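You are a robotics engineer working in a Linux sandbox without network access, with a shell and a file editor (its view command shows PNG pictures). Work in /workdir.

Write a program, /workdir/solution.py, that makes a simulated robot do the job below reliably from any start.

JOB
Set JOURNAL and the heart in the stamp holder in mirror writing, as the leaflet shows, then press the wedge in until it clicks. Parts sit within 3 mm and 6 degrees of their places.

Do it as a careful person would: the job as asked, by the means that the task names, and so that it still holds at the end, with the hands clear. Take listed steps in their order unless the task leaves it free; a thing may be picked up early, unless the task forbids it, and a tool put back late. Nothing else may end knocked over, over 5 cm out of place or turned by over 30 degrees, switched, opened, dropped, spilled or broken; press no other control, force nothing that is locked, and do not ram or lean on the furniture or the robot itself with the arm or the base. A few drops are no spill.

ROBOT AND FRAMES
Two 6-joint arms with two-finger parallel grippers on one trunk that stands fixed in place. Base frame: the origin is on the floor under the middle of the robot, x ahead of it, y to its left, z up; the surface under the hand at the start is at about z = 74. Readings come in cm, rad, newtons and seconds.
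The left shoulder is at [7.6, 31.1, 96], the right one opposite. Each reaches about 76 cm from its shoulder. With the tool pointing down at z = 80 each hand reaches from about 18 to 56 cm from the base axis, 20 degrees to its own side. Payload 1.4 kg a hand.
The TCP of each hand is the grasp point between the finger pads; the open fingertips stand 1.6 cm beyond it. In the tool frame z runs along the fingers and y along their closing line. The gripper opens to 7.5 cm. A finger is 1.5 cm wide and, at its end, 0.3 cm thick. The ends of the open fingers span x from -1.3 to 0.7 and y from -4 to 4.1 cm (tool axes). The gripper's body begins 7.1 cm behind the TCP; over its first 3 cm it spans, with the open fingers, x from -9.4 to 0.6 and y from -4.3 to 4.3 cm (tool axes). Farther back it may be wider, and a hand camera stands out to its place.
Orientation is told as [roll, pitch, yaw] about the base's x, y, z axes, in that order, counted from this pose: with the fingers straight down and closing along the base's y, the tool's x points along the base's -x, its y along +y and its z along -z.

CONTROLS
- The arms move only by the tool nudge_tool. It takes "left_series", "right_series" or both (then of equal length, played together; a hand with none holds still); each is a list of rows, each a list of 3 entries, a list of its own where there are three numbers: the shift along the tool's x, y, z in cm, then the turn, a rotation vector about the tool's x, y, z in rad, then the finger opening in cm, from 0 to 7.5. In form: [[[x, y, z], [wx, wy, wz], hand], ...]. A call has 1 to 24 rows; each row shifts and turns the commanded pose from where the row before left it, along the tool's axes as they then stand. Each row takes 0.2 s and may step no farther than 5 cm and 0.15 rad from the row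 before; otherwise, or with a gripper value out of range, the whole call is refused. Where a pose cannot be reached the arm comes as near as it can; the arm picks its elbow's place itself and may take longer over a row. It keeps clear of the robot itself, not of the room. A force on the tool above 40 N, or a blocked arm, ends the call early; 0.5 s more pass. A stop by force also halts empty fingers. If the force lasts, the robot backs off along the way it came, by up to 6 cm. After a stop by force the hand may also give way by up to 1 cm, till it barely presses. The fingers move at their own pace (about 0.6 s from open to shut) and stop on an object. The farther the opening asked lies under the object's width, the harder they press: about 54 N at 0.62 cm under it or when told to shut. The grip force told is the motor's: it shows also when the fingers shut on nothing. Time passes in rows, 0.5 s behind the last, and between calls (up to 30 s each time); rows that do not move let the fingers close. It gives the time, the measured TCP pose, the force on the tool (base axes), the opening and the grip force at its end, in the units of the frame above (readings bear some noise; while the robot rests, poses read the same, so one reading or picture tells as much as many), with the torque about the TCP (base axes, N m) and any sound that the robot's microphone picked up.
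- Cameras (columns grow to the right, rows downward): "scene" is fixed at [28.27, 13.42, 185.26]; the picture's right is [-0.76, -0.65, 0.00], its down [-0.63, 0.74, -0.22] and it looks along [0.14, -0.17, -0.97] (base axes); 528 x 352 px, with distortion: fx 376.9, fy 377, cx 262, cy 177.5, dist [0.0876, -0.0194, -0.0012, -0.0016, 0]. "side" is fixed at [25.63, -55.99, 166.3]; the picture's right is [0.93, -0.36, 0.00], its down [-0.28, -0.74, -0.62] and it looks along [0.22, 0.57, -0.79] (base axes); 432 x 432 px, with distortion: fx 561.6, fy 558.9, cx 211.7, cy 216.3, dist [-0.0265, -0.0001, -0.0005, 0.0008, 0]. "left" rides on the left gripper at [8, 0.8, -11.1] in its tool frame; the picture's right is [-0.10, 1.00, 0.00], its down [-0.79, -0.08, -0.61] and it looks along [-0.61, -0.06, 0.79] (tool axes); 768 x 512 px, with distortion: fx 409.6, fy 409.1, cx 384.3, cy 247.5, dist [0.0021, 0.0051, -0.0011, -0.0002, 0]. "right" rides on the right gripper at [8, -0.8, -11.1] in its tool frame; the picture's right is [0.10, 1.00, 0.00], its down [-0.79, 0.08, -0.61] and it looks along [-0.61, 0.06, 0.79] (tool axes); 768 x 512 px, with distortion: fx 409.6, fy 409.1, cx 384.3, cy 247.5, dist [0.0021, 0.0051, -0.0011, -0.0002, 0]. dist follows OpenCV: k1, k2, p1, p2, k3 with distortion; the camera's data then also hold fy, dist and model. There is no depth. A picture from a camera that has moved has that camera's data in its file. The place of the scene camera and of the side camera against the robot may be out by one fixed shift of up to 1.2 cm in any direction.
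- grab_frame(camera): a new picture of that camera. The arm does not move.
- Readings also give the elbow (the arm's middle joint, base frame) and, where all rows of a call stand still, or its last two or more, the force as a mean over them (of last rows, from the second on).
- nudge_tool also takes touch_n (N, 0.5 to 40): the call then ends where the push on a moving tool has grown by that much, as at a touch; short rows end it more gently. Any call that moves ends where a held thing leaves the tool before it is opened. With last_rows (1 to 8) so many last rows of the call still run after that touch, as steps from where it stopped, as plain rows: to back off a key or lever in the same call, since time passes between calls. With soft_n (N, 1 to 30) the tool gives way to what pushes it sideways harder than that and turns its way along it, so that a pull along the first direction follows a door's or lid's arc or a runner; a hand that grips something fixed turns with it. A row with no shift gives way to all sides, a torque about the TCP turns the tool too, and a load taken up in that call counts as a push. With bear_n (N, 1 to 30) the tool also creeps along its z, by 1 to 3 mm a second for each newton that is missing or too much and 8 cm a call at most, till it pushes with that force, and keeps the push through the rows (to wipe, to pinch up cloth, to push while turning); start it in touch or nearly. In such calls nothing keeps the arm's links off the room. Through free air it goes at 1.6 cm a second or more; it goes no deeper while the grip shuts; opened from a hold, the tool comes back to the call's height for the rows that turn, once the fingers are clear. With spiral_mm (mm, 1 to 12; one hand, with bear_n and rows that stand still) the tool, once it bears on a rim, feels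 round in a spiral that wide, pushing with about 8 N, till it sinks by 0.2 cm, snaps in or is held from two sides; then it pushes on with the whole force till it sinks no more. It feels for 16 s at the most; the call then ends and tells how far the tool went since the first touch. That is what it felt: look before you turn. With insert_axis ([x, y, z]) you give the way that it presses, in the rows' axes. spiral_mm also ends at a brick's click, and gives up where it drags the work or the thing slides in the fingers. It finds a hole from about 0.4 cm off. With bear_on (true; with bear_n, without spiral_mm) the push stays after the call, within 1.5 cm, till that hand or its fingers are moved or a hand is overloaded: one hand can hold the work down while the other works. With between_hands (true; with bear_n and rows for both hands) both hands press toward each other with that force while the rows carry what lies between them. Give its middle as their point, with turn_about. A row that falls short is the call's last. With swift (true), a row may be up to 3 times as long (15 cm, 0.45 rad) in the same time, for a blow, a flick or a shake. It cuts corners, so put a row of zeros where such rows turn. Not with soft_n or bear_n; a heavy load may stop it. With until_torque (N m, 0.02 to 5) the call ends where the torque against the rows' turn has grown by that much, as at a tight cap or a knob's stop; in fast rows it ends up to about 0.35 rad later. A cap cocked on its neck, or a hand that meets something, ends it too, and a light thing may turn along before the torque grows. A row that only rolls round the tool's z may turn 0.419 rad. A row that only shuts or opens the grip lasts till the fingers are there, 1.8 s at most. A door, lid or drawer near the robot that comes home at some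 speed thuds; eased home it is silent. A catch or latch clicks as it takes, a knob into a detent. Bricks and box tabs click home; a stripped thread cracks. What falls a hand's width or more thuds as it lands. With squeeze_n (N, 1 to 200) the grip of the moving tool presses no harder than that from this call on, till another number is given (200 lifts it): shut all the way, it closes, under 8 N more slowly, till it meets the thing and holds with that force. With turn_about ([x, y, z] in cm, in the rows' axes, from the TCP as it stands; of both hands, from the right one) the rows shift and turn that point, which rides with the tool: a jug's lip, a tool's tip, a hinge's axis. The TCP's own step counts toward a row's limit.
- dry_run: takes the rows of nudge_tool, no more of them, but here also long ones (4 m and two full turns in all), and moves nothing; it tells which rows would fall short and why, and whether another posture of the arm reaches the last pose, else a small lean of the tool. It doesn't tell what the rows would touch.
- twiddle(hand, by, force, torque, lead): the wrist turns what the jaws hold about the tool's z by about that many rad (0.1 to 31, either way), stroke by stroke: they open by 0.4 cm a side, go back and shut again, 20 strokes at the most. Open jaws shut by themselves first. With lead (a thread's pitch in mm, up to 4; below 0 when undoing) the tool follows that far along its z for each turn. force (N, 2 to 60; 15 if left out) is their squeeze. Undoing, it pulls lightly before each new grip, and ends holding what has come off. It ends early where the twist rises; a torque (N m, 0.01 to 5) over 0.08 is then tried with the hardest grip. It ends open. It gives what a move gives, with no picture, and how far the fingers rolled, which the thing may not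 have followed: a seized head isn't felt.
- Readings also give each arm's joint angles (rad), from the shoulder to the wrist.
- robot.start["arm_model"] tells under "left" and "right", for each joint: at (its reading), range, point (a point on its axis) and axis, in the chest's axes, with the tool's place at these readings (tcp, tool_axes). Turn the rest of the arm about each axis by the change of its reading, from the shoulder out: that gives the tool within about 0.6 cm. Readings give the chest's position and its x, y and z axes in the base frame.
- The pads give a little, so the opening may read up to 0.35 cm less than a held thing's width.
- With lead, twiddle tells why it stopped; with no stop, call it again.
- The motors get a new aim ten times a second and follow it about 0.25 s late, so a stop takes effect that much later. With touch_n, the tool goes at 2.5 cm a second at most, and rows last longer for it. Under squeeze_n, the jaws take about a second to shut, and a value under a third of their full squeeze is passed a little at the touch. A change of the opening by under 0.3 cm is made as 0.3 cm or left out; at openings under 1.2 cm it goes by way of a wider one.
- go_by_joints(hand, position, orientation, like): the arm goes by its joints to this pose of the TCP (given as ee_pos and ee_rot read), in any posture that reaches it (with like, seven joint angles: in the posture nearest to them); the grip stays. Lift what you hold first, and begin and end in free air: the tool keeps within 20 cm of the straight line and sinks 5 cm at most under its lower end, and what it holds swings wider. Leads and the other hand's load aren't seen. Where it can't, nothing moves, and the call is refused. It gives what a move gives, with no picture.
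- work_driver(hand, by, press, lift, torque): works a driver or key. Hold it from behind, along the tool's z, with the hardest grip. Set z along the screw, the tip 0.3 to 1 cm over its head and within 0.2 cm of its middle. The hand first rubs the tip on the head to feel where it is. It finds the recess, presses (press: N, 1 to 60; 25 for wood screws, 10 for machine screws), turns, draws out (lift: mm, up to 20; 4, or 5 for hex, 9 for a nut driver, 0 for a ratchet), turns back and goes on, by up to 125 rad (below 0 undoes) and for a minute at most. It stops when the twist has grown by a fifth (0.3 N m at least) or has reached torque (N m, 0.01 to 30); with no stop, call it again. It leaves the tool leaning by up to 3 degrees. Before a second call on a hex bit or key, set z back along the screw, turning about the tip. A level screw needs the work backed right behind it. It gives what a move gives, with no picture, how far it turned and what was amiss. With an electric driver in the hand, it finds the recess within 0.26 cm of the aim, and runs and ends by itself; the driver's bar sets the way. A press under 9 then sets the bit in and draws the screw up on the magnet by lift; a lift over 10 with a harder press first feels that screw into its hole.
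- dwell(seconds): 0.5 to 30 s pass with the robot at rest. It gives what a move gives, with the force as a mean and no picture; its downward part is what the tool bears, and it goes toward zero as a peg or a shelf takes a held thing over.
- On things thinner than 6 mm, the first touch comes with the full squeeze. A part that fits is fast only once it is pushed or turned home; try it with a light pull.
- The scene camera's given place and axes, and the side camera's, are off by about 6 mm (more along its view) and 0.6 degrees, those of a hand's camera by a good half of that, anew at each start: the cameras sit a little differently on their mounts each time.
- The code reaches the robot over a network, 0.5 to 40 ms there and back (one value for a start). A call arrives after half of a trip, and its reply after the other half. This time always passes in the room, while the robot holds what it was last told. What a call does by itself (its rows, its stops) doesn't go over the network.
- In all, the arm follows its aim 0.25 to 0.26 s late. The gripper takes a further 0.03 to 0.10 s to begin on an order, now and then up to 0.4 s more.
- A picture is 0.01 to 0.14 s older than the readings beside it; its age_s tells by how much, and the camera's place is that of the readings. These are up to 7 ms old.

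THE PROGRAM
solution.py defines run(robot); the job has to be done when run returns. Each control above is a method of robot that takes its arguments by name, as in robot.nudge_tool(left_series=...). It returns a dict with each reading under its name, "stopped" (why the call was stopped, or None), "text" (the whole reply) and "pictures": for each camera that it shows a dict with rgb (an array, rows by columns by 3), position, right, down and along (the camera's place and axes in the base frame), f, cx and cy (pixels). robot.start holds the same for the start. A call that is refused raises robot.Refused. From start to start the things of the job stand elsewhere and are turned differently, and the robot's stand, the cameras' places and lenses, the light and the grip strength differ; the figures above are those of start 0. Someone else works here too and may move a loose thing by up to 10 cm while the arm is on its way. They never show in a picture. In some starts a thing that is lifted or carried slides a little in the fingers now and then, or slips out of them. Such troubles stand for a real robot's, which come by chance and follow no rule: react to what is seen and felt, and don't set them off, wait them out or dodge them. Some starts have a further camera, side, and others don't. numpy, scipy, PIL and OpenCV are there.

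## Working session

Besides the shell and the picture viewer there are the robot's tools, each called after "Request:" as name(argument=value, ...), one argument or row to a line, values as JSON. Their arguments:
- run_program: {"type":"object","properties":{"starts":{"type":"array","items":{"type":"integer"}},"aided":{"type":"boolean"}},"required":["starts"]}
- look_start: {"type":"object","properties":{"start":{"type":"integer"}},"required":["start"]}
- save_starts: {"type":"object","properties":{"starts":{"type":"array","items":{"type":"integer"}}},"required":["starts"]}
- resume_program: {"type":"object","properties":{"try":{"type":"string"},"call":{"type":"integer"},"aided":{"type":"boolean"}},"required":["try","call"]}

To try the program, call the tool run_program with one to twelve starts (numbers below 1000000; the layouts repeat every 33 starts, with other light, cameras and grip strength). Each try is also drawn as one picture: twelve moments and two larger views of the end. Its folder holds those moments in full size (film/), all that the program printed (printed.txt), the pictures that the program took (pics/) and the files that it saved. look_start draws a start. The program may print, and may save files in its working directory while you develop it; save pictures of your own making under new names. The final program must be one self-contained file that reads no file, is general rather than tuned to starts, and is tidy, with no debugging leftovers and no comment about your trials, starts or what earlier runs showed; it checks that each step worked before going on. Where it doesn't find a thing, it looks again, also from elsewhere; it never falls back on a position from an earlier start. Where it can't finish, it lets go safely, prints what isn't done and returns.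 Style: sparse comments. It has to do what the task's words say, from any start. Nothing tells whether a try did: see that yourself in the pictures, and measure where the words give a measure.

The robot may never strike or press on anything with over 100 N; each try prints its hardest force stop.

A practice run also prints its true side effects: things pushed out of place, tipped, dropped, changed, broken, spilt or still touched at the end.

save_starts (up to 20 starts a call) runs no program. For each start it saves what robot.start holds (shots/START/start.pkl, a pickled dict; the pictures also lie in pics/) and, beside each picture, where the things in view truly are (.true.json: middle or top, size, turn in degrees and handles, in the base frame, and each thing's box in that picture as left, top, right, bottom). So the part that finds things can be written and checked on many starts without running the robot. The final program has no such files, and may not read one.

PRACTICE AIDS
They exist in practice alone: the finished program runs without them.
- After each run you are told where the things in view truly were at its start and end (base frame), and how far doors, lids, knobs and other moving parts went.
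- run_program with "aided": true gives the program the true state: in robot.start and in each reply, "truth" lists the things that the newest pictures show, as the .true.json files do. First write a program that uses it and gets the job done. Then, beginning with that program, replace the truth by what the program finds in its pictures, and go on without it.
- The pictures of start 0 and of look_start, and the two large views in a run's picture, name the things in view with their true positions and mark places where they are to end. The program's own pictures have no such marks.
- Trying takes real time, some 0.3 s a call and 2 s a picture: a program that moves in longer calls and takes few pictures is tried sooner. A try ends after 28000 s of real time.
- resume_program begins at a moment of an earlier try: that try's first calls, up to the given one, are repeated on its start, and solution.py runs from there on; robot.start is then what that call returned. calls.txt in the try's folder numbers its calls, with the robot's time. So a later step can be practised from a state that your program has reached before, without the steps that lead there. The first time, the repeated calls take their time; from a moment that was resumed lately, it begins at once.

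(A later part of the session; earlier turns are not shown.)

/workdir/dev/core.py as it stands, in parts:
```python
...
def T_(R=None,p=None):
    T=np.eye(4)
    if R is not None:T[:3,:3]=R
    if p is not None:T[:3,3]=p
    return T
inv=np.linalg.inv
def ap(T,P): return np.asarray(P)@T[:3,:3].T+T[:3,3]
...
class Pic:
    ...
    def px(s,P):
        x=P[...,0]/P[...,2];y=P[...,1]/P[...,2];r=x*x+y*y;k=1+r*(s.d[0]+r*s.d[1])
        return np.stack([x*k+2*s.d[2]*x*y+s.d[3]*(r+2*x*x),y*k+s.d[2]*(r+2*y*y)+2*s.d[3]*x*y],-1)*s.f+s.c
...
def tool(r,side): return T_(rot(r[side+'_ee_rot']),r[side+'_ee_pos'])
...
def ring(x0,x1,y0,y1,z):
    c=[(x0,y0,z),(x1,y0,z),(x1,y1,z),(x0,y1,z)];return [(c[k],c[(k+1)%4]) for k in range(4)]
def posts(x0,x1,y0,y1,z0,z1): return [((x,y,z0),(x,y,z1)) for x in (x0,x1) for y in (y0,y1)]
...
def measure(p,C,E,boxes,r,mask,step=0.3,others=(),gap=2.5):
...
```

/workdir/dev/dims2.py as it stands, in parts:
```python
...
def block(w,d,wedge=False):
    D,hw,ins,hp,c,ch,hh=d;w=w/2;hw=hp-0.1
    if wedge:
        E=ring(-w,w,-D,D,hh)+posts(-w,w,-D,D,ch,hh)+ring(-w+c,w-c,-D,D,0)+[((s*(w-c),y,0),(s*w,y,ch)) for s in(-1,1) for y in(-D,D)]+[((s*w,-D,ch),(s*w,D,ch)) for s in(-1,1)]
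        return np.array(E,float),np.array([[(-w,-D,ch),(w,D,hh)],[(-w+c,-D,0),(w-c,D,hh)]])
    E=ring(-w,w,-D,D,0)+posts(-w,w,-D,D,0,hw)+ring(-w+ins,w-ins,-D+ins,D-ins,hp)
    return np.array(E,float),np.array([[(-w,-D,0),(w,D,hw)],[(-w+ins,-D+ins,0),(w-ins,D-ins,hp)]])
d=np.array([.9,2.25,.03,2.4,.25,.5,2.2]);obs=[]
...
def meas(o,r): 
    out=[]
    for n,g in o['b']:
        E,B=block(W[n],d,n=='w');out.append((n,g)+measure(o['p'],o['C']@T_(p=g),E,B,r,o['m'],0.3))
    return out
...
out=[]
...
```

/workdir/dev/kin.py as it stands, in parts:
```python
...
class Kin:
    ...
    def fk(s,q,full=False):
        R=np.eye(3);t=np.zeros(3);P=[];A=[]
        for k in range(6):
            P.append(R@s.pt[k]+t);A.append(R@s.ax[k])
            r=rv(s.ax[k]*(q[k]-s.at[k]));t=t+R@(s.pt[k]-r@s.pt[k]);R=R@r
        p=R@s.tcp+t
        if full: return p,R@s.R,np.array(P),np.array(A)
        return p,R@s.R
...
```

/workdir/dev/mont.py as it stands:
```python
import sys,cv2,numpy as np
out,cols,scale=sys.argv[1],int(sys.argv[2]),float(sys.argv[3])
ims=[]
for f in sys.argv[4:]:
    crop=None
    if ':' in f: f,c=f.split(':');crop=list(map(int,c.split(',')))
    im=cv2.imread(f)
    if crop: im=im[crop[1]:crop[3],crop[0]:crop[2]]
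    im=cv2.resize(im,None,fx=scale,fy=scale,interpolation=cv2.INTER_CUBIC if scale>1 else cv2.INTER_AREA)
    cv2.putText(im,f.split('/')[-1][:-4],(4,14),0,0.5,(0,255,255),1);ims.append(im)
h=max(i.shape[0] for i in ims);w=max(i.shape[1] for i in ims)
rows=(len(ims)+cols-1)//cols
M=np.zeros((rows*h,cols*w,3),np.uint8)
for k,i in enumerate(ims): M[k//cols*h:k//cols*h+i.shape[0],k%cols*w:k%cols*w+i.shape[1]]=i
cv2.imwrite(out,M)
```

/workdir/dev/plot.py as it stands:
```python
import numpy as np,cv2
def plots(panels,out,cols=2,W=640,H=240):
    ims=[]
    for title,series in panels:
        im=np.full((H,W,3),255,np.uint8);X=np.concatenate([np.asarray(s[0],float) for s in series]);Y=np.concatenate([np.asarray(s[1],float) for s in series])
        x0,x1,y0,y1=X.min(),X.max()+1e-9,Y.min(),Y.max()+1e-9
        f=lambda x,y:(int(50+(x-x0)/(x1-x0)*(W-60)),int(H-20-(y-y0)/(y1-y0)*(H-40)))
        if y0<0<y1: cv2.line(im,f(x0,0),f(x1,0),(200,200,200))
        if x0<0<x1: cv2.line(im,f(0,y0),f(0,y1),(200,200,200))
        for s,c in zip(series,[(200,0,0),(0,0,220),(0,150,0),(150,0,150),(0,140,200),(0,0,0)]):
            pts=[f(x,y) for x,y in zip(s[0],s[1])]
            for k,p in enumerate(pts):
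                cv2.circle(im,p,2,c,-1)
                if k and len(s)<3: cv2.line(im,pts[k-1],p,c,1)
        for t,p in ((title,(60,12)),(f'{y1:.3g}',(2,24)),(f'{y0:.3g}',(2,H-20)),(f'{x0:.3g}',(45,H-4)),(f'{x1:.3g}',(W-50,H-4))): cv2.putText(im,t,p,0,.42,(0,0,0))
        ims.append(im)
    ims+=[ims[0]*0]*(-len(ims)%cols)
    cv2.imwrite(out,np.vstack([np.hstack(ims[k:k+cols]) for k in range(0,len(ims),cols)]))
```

Request:
run_program(
  starts=[7],
)

```text
start 7: the program ran to its end; ended at 344 s after 273 calls; force stops 0; side effects: none; picture: runs/009_start7/film.png
truly, at the start (base frame, cm): stamp holder middle [57.5, 2.4, 75.0], turned 104.0 degrees; letter j block middle [57.0, 22.4, 75.6], turned -95.0 degrees; letter o block middle [51.0, 23.0, 75.6], turned -95.0 degrees; letter u block middle [42.6, -20.5, 75.6], turned -93.0 degrees; letter r block middle [48.6, -20.7, 75.6], turned -93.0 degrees; letter n block middle [51.5, 28.5, 75.6], turned -95.0 degrees; letter a block middle [58.0, 33.4, 75.6], turned -95.0 degrees; letter l block middle [52.0, 33.9, 75.6], turned -95.0 degrees; heart block middle [42.4, -26.0, 75.6], turned -93.0 degrees; locking wedge middle [42.1, -31.5, 75.5], turned -93.0 degrees; white type tray middle [45.4, -26.1, 74.4], turned -93.0 degrees; letter s block middle [48.4, -26.2, 75.6], turned -93.0 degrees; letter t block middle [48.1, -31.7, 75.6], turned -93.0 degrees; grey type tray middle [54.5, 28.2, 74.4], turned -95.0 degrees; letter e block middle [57.5, 27.9, 75.6], turned -95.0 degrees
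truly, at the end (base frame, cm): stamp holder middle [57.5, 2.4, 75.0], turned 104.0 degrees; letter j block middle [57.0, 22.4, 75.6], turned -95.0 degrees; letter o block middle [51.0, 23.0, 75.6], turned -95.0 degrees; letter u block middle [42.6, -20.5, 75.6], turned -93.0 degrees; letter r block middle [48.6, -20.7, 75.6], turned -93.0 degrees; letter n block middle [51.5, 28.5, 75.6], turned -95.0 degrees; letter a block middle [58.0, 33.4, 75.6], turned -95.0 degrees; letter l block middle [52.0, 33.9, 75.6], turned -95.0 degrees; heart block middle [42.4, -26.0, 75.6], turned -93.0 degrees; locking wedge middle [42.1, -31.5, 75.5], turned -93.0 degrees; letter t block middle [48.1, -31.7, 75.6], turned -93.0 degrees; white type tray middle [45.4, -26.1, 74.4], turned -93.0 degrees; letter s block middle [48.4, -26.2, 75.6], turned -93.0 degrees; grey type tray middle [54.5, 28.2, 74.4], turned -95.0 degrees; letter e block middle [57.5, 27.9, 75.6], turned -95.0 degrees
```

```bash
cd /workdir; cat > dev/a7.py <<'E'
import sys;sys.path.insert(0,'dev')
from core import *
from plot import plots
np.set_printoptions(suppress=True,linewidth=160)
L=pickle.load(open('runs/009_start7/log.pkl','rb'));pan=[]
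for side in ('left','right'):
    K=Kin(L[0][1],side);C=[];M=[];mode=[];PE=[];dw=[];prev=None
    for t,r in L:
        if t[0]=='move' and t[1]==side and 'mode' in r:
            q=np.array(r[side+'_joint angles'])[K.i];T=tool(r,side);p,R,P,A=K.fk(q,True);J=np.vstack([np.cross(A,p-P).T,A.T])
            C.append(T_(t[3],t[2]));M.append(T);mode.append(r['mode']);PE.append(T[:3,3]-t[2])
        if t[0]=='dwell' and t[1]==side: dw.append(np.array(r[side+'_ee_pos'])-prev[side+'_ee_pos'])
        if 'time_s' in r: prev=r
    tw=lambda a,b:np.linalg.solve(J,np.r_[a[:3,3]-b[:3,3],Ro.from_matrix(a[:3,:3]@b[:3,:3].T).as_rotvec()])*1e3
    e0=np.array([tw(c,m) for c,m in zip(C[1:],M[:-1])]);e1=np.array([tw(c,m) for c,m in zip(C[1:],M[1:])]);mode=np.array(mode[1:])
    print(side,np.round(q,2),'pos err',np.round(np.mean(PE,0),2),np.round(np.std(PE,0),2),'dwell',np.round(np.std(dw,0),3));print(np.round(J[:3],1))
    for k in (0,1,2,3): pan.append((f'{side} j{k}: err after vs err before (b 1row, r +still, g slow)',[(e0[mode==m,k],e1[mode==m,k],1) for m in range(3)]))
plots([pan[k//2+4*(k%2)] for k in range(8)],'tmp/a.png',H=220)
E
python dev/a7.py; python dev/mont.py tmp/b.png 3 0.7 $(ls runs/009_start7/pics/*.png | grep -v 000_)
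```

```text
left [ 0.98  0.67  1.57  0.9   1.57 -0.59] pos err [-0.03 -0.04 -0.05] [0.1  0.1  0.22] dwell [0.01  0.005 0.009]
[[-29.9  -7.7 -19.3 -13.5  13.8  -4.4]
 [-23.2  11.5  28.7  19.9   9.3  -0. ]
 [ -0.  -35.8 -19.4   3.5   2.5  -0. ]]
right [ 1.01  0.69  1.6   0.86  1.57 -0.56] pos err [-0.12 -0.04  0.09] [0.1  0.1  0.21] dwell [0.014 0.006 0.005]
[[-30.4  -8.1 -18.8 -12.7  14.1  -4.4]
 [ 21.7 -13.  -30.3 -20.4  -8.8   0. ]
 [  0.  -35.3 -18.5   3.8   2.3   0. ]]
```

View /workdir/tmp/a.png

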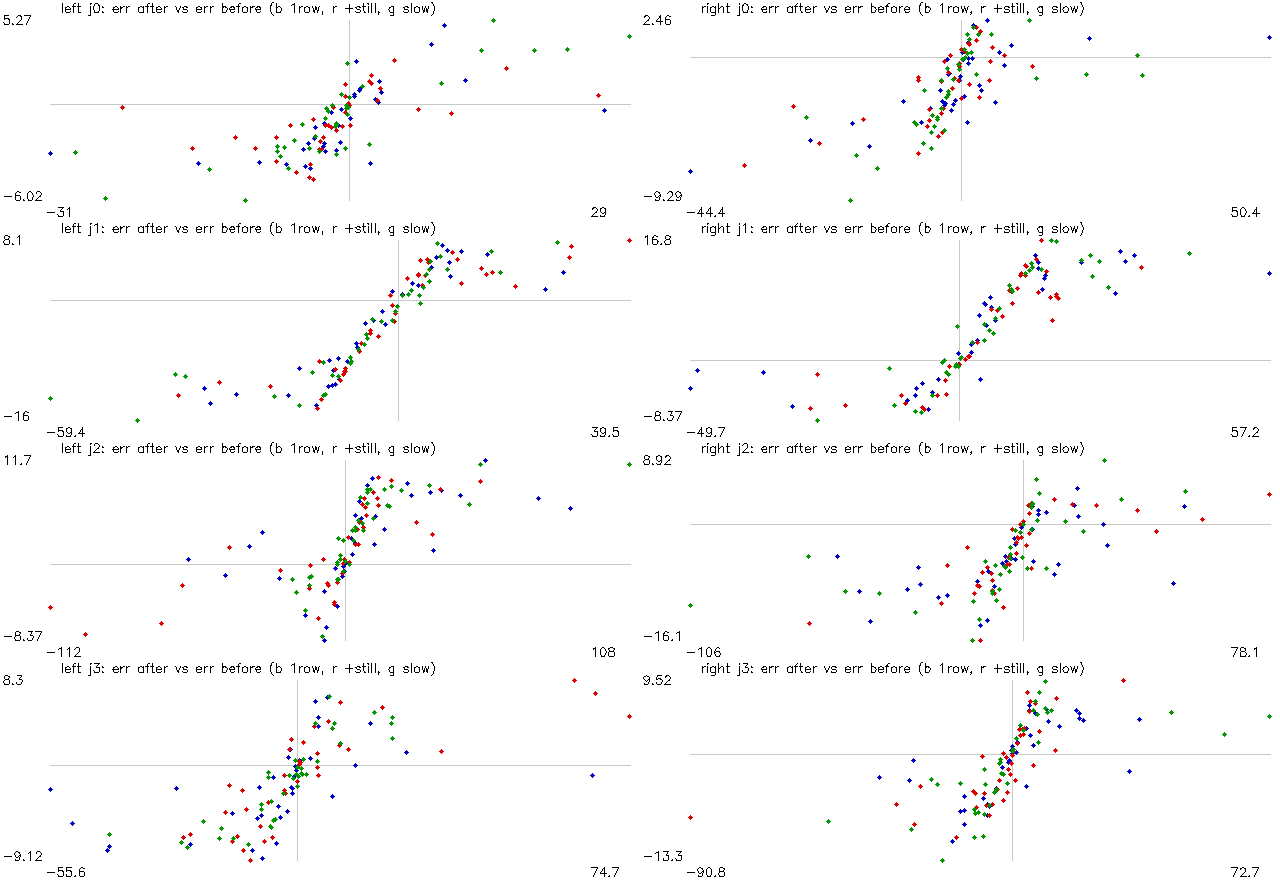

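View /workdir/tmp/b.png

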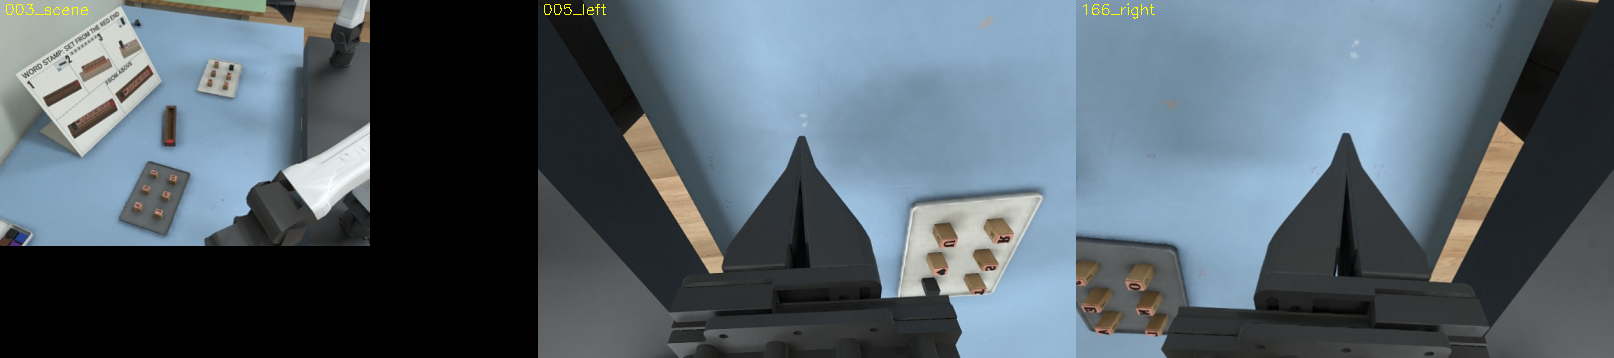

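```bash
cd /workdir; python - <<'E'
s=open('dev/dims2.py').read()
s=s.replace(";hw=hp-0.1","")
s=s.replace("+ring(-w+ins,w-ins,-D+ins,D-ins,hp)\n","+ring(-w+ins,w-ins,-D+ins,D-ins,hp)+ring(-w,w,-D,D,hw)\n")
s=s.replace("posts(-w,w,-D,D,0,hw)","posts(-w,w,-D,D,0,2.2)")
s=s.replace("out.append((n,g)+measure(o['p'],o['C']@T_(p=g),E,B,r,o['m'],0.3))","""eye=inv(o['C']@T_(p=g))[:3,3];use=np.arange(len(E))
        if n!='w':
            near=np.array([eye[1]<-1.5,eye[0]>1.5,eye[1]>1.5,eye[0]<-1.5]);use=np.flatnonzero(np.r_[np.ones(8,bool),~near,near])
        m=measure(o['p'],o['C']@T_(p=g),E[use],B,r,o['m'],0.3);out.append((n,g,use[m[0]])+m[1:])""")
s+='''
G={};S={}
for o in obs:
    if o['med']>.15: continue
    im=o['p'].rgb.astype(np.float32)
    for n,g in o['b']:
        if n=='w': continue
        def warp(P):
            uv=o['p'].px(ap(o['C'],P+g)).astype(np.float32)
            if uv.min()<0 or uv[...,0].max()>766 or uv[...,1].max()>510 or o['m'][uv[...,1].astype(int),uv[...,0].astype(int)].any(): return None
            return cv2.remap(im,uv[...,0],uv[...,1],cv2.INTER_LINEAR)
        y,x=np.mgrid[.89:-.89:90j,-.89:.89:90j];eye=inv(o['C'])[:3,3]-g
        v=warp(np.dstack([x,y,0*x+2.46]))
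        if v is not None: G.setdefault(n,[]).append(v)
        for sg in (-1,1):
            if sg*eye[1]>7:
                v=warp(np.dstack([-sg*x,0*x+sg*.9,1.2+y*1.35]))
                if v is not None: S.setdefault((n,sg),[]).append(v)
G={k:np.mean(v,0) for k,v in G.items()};pickle.dump(G,open('tmp/glyphs.pkl','wb'))
rows=[np.hstack(list(G.values()))]+[np.hstack([np.mean(S[n,sg],0) if (n,sg) in S else G[n]*0 for n in G]) for sg in (-1,1)]
cv2.imwrite('tmp/a.png',cv2.resize(np.vstack(rows)[...,::-1]*1.3,None,fx=1.3,fy=1.3))
'''
open('dev/dims3.py','w').write(s)
E
python dev/dims3.py; python - <<'E'
import pickle,numpy as np,sys
sys.path.insert(0,'dev')
from kin import *
o=[]
for s in range(33):
    st=pickle.load(open(f'shots/{s}/start.pkl','rb'))
    for side in ('left','right'):
        p,R,P,A=Kin(st,side).fk(np.array([0,0,np.pi/2,0,np.pi/2,0]),True);o.append(np.r_[P[0,0],abs(P[0,1]),P[1,0],P[1,2],P[2,2],P[3,0],P[3,2],P[4,0],p[0],p[2]])
print(np.round(np.mean(o,0),3),np.round(np.std(o,0),3))
E
```

```text
{'j': 1.168, 'o': 1.686, 'a': 1.533, 'n': 1.646, 'l': 1.414, 'e': 1.444, 't': 1.366, 'w': 1.369, 's': 1.264, 'h': 1.485, 'r': 1.598, 'u': 1.556} [0.884 2.391 0.009 2.342 0.313 0.686 2.17 ] 0.1198494083708018 128
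[  5.999  30.      7.999  96.003 122.402  32.499 128.403  39.898  56.528
 124.003] [0.013 0.01  0.013 0.009 0.01  0.013 0.01  0.013 0.013 0.011][ WARN:0@14.341] global loadsave.cpp:1063 imwrite_ Unsupported depth image for selected encoder is fallbacked to CV_8U.
```

View /workdir/tmp/a.png

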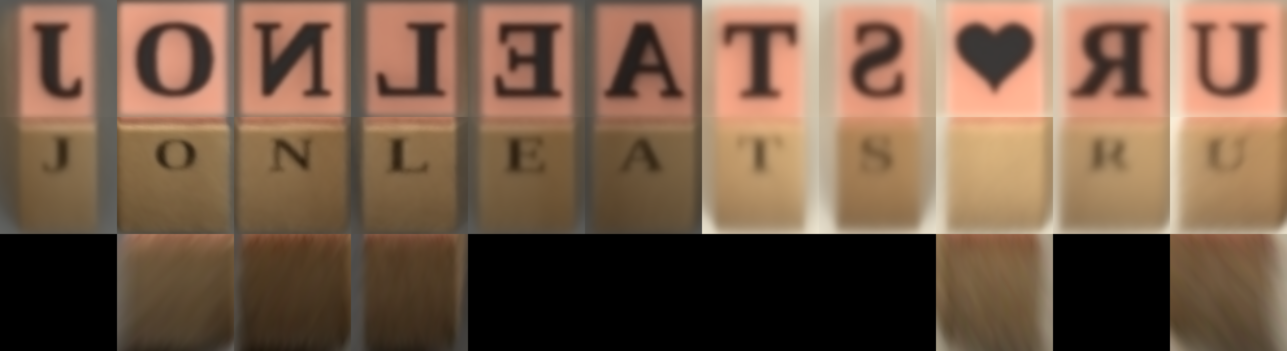

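```bash
cd /workdir; ls; ls dev runs tmp; cat dev/kin.py; cat dev/core.py
```

```text
dev
pics
runs
shots
solution.py
start0
tmp
dev:
a1.py
a2.py
a3.py
a4.py
a5.py
a6.py
a7.py
core.py
dims.py
dims2.py
dims3.py
err.py
ex1.py
ex2.py
ex3.py
ex4.py
exlib.py
fing.py
kin.py
mont.py
plot.py

runs:
002_start1
004_start0
005_start23
006_start23
007_start23
007_start29
007_start8
008_start7
009_start7

tmp:
a.png
b.png
fing.pkl
glyphs.pkl
poses.pkl
scenes0.png
scenes1.png
scenes2.png
import numpy as np
from scipy.spatial.transform import Rotation as Ro
def rv(w):
    a=np.linalg.norm(w)
    if a<1e-12: return np.eye(3)
    k=np.asarray(w)/a;K=np.array([[0,-k[2],k[1]],[k[2],0,-k[0]],[-k[1],k[0],0]])
    return np.eye(3)+np.sin(a)*K+(1-np.cos(a))*K@K
class Kin:
    def __init__(s,st,side):
        m=st['arm_model'][side];s.i=[0,1,3,4,5,6]
        s.at=np.array(m['at'])[s.i];s.rng=np.array(m['range'])[s.i]
        c=np.array(st['chest position'])
        s.pt=np.array(m['point'])[s.i]+c;s.ax=np.array(m['axis'])[s.i];s.ax/=np.linalg.norm(s.ax,axis=1)[:,None]
        s.tcp=np.array(m['tcp'])+c;s.R=Ro.from_matrix(np.array(m['tool_axes']).T).as_matrix()
    def fk(s,q,full=False):
        R=np.eye(3);t=np.zeros(3);P=[];A=[]
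        for k in range(6):
            P.append(R@s.pt[k]+t);A.append(R@s.ax[k])
            r=rv(s.ax[k]*(q[k]-s.at[k]));t=t+R@(s.pt[k]-r@s.pt[k]);R=R@r
        p=R@s.tcp+t
        if full: return p,R@s.R,np.array(P),np.array(A)
        return p,R@s.R
    def ik(s,p,R,q=None):
        if q is None:
            az=np.arctan2(p[1]-s.pt[0][1],p[0]-s.pt[0][0]);sg=s.ax[0][2]
            yaw=np.arctan2(-R[0,1],R[1,1]);d=(yaw-az+np.pi)%(2*np.pi)-np.pi
            q=np.array([az*sg,0.7,1.1,1.2,1.57,np.clip(-d*sg,-2,2)])
        q=np.array(q,float)
        for it in range(40):
            a,B,P,A=s.fk(q,True)
            e=np.r_[p-a,20*Ro.from_matrix(R@B.T).as_rotvec()]
            if np.linalg.norm(e)<0.02: break
            J=np.vstack([np.cross(A,a-P).T,20*A.T])
            dq=np.linalg.solve(J.T@J+0.5*np.eye(6),J.T@e)
            q=np.clip(q+dq*min(1,0.4/np.abs(dq).max()),s.rng[:,0],s.rng[:,1])
        return q,np.linalg.norm(e)
import numpy as np,cv2,pickle
from scipy.spatial.transform import Rotation as Ro
from kin import rv,Kin
from exlib import rot
def T_(R=None,p=None):
    T=np.eye(4)
    if R is not None:T[:3,:3]=R
    if p is not None:T[:3,3]=p
    return T
inv=np.linalg.inv
def ap(T,P): return np.asarray(P)@T[:3,:3].T+T[:3,3]
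def ex(x): return T_(rv(x[3:6]),x[:3])
def lg(T): return np.r_[T[:3,3],Ro.from_matrix(T[:3,:3]).as_rotvec()]
def rz(a): return rv([0,0,a])
class Pic:
    def __init__(s,c):
        s.rgb=c['rgb'];s.f=np.array([c['f'],c['fy']]);s.c=np.array([c['cx'],c['cy']]);s.d=np.array(c['dist'])
        s.T=T_(Ro.from_matrix(np.array([c['right'],c['down'],c['along']]).T).as_matrix(),c['position'])
        s._im=None
    @property
    def im(s):
        if s._im is None: s._im=cv2.GaussianBlur(s.rgb.astype(np.float32),(0,0),0.7)
        return s._im
    def px(s,P):
        x=P[...,0]/P[...,2];y=P[...,1]/P[...,2];r=x*x+y*y;k=1+r*(s.d[0]+r*s.d[1])
        return np.stack([x*k+2*s.d[2]*x*y+s.d[3]*(r+2*x*x),y*k+s.d[2]*(r+2*y*y)+2*s.d[3]*x*y],-1)*s.f+s.c
    def ray(s,uv):
        K=np.array([[s.f[0],0,s.c[0]],[0,s.f[1],s.c[1]],[0,0,1]])
        u=cv2.undistortPoints(np.array(uv,float).reshape(-1,1,2),K,s.d).reshape(-1,2)
        return np.c_[u,np.ones(len(u))]
def search(im,uv,n,r,sign=0):
    t=np.arange(-r-1,r+1.01,0.5);tg=np.c_[-n[:,1],n[:,0]];prof=0
    for k in (-1.,0,1.):
        g=(uv[:,None]+n[:,None]*t[None,:,None]+k*tg[:,None]).astype(np.float32)
        prof=prof+cv2.remap(im,g[...,0],g[...,1],cv2.INTER_LINEAR,borderMode=cv2.BORDER_REPLICATE)/3
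    d=prof[:,2:]-prof[:,:-2]
    m=np.linalg.norm(d,axis=2) if sign==0 else np.maximum(sign*d.sum(2)/1.732,0)
    t=t[1:-1];k=np.clip(m.argmax(1),1,len(t)-2);i=np.arange(len(uv))
    a,b,c=m[i,k-1],m[i,k],m[i,k+1]
    ok=(b>=a)&(b>=c)
    off=t[k]+0.5*np.clip(0.5*(a-c)/np.minimum(a-2*b+c,-1e-6),-1,1)
    return off,b*ok
def tool(r,side): return T_(rot(r[side+'_ee_rot']),r[side+'_ee_pos'])
def looks(path):
    L=pickle.load(open(path,'rb'));last=L[0][1];out=[]
    for t,r in L:
        if t[0]=='look': out.append((t[1],t[2],Pic(r['pictures'][t[1]]),last,r))
        else: last=r
    return L[0][1],out
FINGER=np.array([[-3.596,0.135,-1.781],[-1.732,0.007,0.268],[-0.466,0.008,1.679],[0.586,0.013,1.687],[0.632,0.276,1.699],[0.643,0.754,-1.05],[0.665,2.345,-4.912]])
MOUNTS=pickle.load(open('tmp/fing.pkl','rb'))[1]
def gmask(p,mount,o,grow=4):
    m=np.zeros(p.rgb.shape[:2],np.uint8);C=inv(mount)
    for sg in (-1,1):
        for part in (np.r_[FINGER[1:6],[[.65,0,-1.05],[-3,0.1,-1.05]]],np.r_[FINGER[[0,5,6]],[[.65,0,-1.05],[-3,0.1,-1.05],[.65,0,-6],[.65,2.5,-6],[-6,0.1,-6],[-6,2.5,-6]]]):
            cv2.fillConvexPoly(m,cv2.convexHull(p.px(ap(C,part*[1,sg,1]+[0,sg*o/2,0])).round().astype(np.int32)),1)
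    cv2.fillConvexPoly(m,cv2.convexHull(p.px(ap(C,np.array([[.7,y,z] for y in(-7,7) for z in(-5.7,-9)]))).round().astype(np.int32)),1)
    return cv2.dilate(m,np.ones((2*grow+1,)*2,np.uint8))>0
def hidden(P,eye,boxes,eps=0.02):
    d=eye-P;d=np.where(np.abs(d)<1e-9,1e-9,d)
    a=(boxes[None,:,0]+eps-P[:,None])/d[:,None];b=(boxes[None,:,1]-eps-P[:,None])/d[:,None]
    lo=np.minimum(a,b).max(2);hi=np.maximum(a,b).min(2)
    return ((lo<hi)&(hi>0)&(lo<1)).any(1)
def ring(x0,x1,y0,y1,z):
    c=[(x0,y0,z),(x1,y0,z),(x1,y1,z),(x0,y1,z)];return [(c[k],c[(k+1)%4]) for k in range(4)]
def posts(x0,x1,y0,y1,z0,z1): return [((x,y,z0),(x,y,z1)) for x in (x0,x1) for y in (y0,y1)]
def spread(E,step):
    n=np.maximum(1,(np.linalg.norm(E[:,1]-E[:,0],axis=1)/step).astype(int))
    return np.repeat(np.arange(len(E)),n),np.concatenate([(np.arange(k)+1)/(k+1) for k in n])
def measure(p,C,E,boxes,r,mask,step=0.3,others=(),gap=2.5):
    i,t=spread(E,step);D=E[i,1]-E[i,0];P=E[i,0]+t[:,None]*D;eye=inv(C)[:3,3]
    Pc=ap(C,P);uv=p.px(Pc);H,W=mask.shape
    ok=(Pc[:,2]>2)&(uv[:,0]>3)&(uv[:,0]<W-4)&(uv[:,1]>3)&(uv[:,1]<H-4)&~hidden(P,eye,boxes)
    for Co,bo in others: ok&=~hidden(ap(inv(Co),Pc),inv(Co)[:3,3],bo,-0.1)
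    ok[ok]&=~mask[uv[ok,1].astype(int),uv[ok,0].astype(int)]
    i,t,D,P,uv=i[ok],t[ok],D[ok],P[ok],uv[ok]
    if len(i)<1: return i,t,uv,uv,t
    d=p.px(ap(C,P+1e-3*D))-uv;d/=np.linalg.norm(d,axis=1)[:,None];n=np.c_[d[:,1],-d[:,0]]
    off,g=search(p.im,uv,n,r)
    dv=uv[None]-uv[:,None]
    near=((np.abs((dv*n[:,None]).sum(2))<gap)&(np.abs((dv*d[:,None]).sum(2))<6)&(np.abs(d@d.T)>.9)&(i[None]!=i[:,None])).any(1)
    return i,t,uv+n*off[:,None],n,np.clip((g-2.5)/12,0,1)*np.where(near,0.2,1)
def gn(f,x,its=4,scale=1.0):
    for _ in range(its):
        r,pr=f(x);J=np.array([np.concatenate(f(x+e*1e-4)) for e in np.eye(len(x))]).T;e=np.r_[r,pr];J=(J-e[:,None])/1e-4
        w=np.r_[1/(1+(r/scale)**2),np.ones(len(pr))]
        x=x-np.linalg.solve(J.T@(J*w[:,None])+1e-9*np.eye(len(x)),J.T@(w*e))
    return x
def chroma(p):
    im=p.im+4;a=np.log(im[...,0]/im[...,1]);b=np.log(im[...,2]/im[...,1]);k=(b-a)[im[...,1]>70]
    m=(b-a>np.percentile(k,90)-0.06)&(im[...,1]>70);t=np.median(im[m],0);x=np.log(im/t)
    return x[...,0]-x[...,1],x[...,2]-x[...,1],x[...,1]
```

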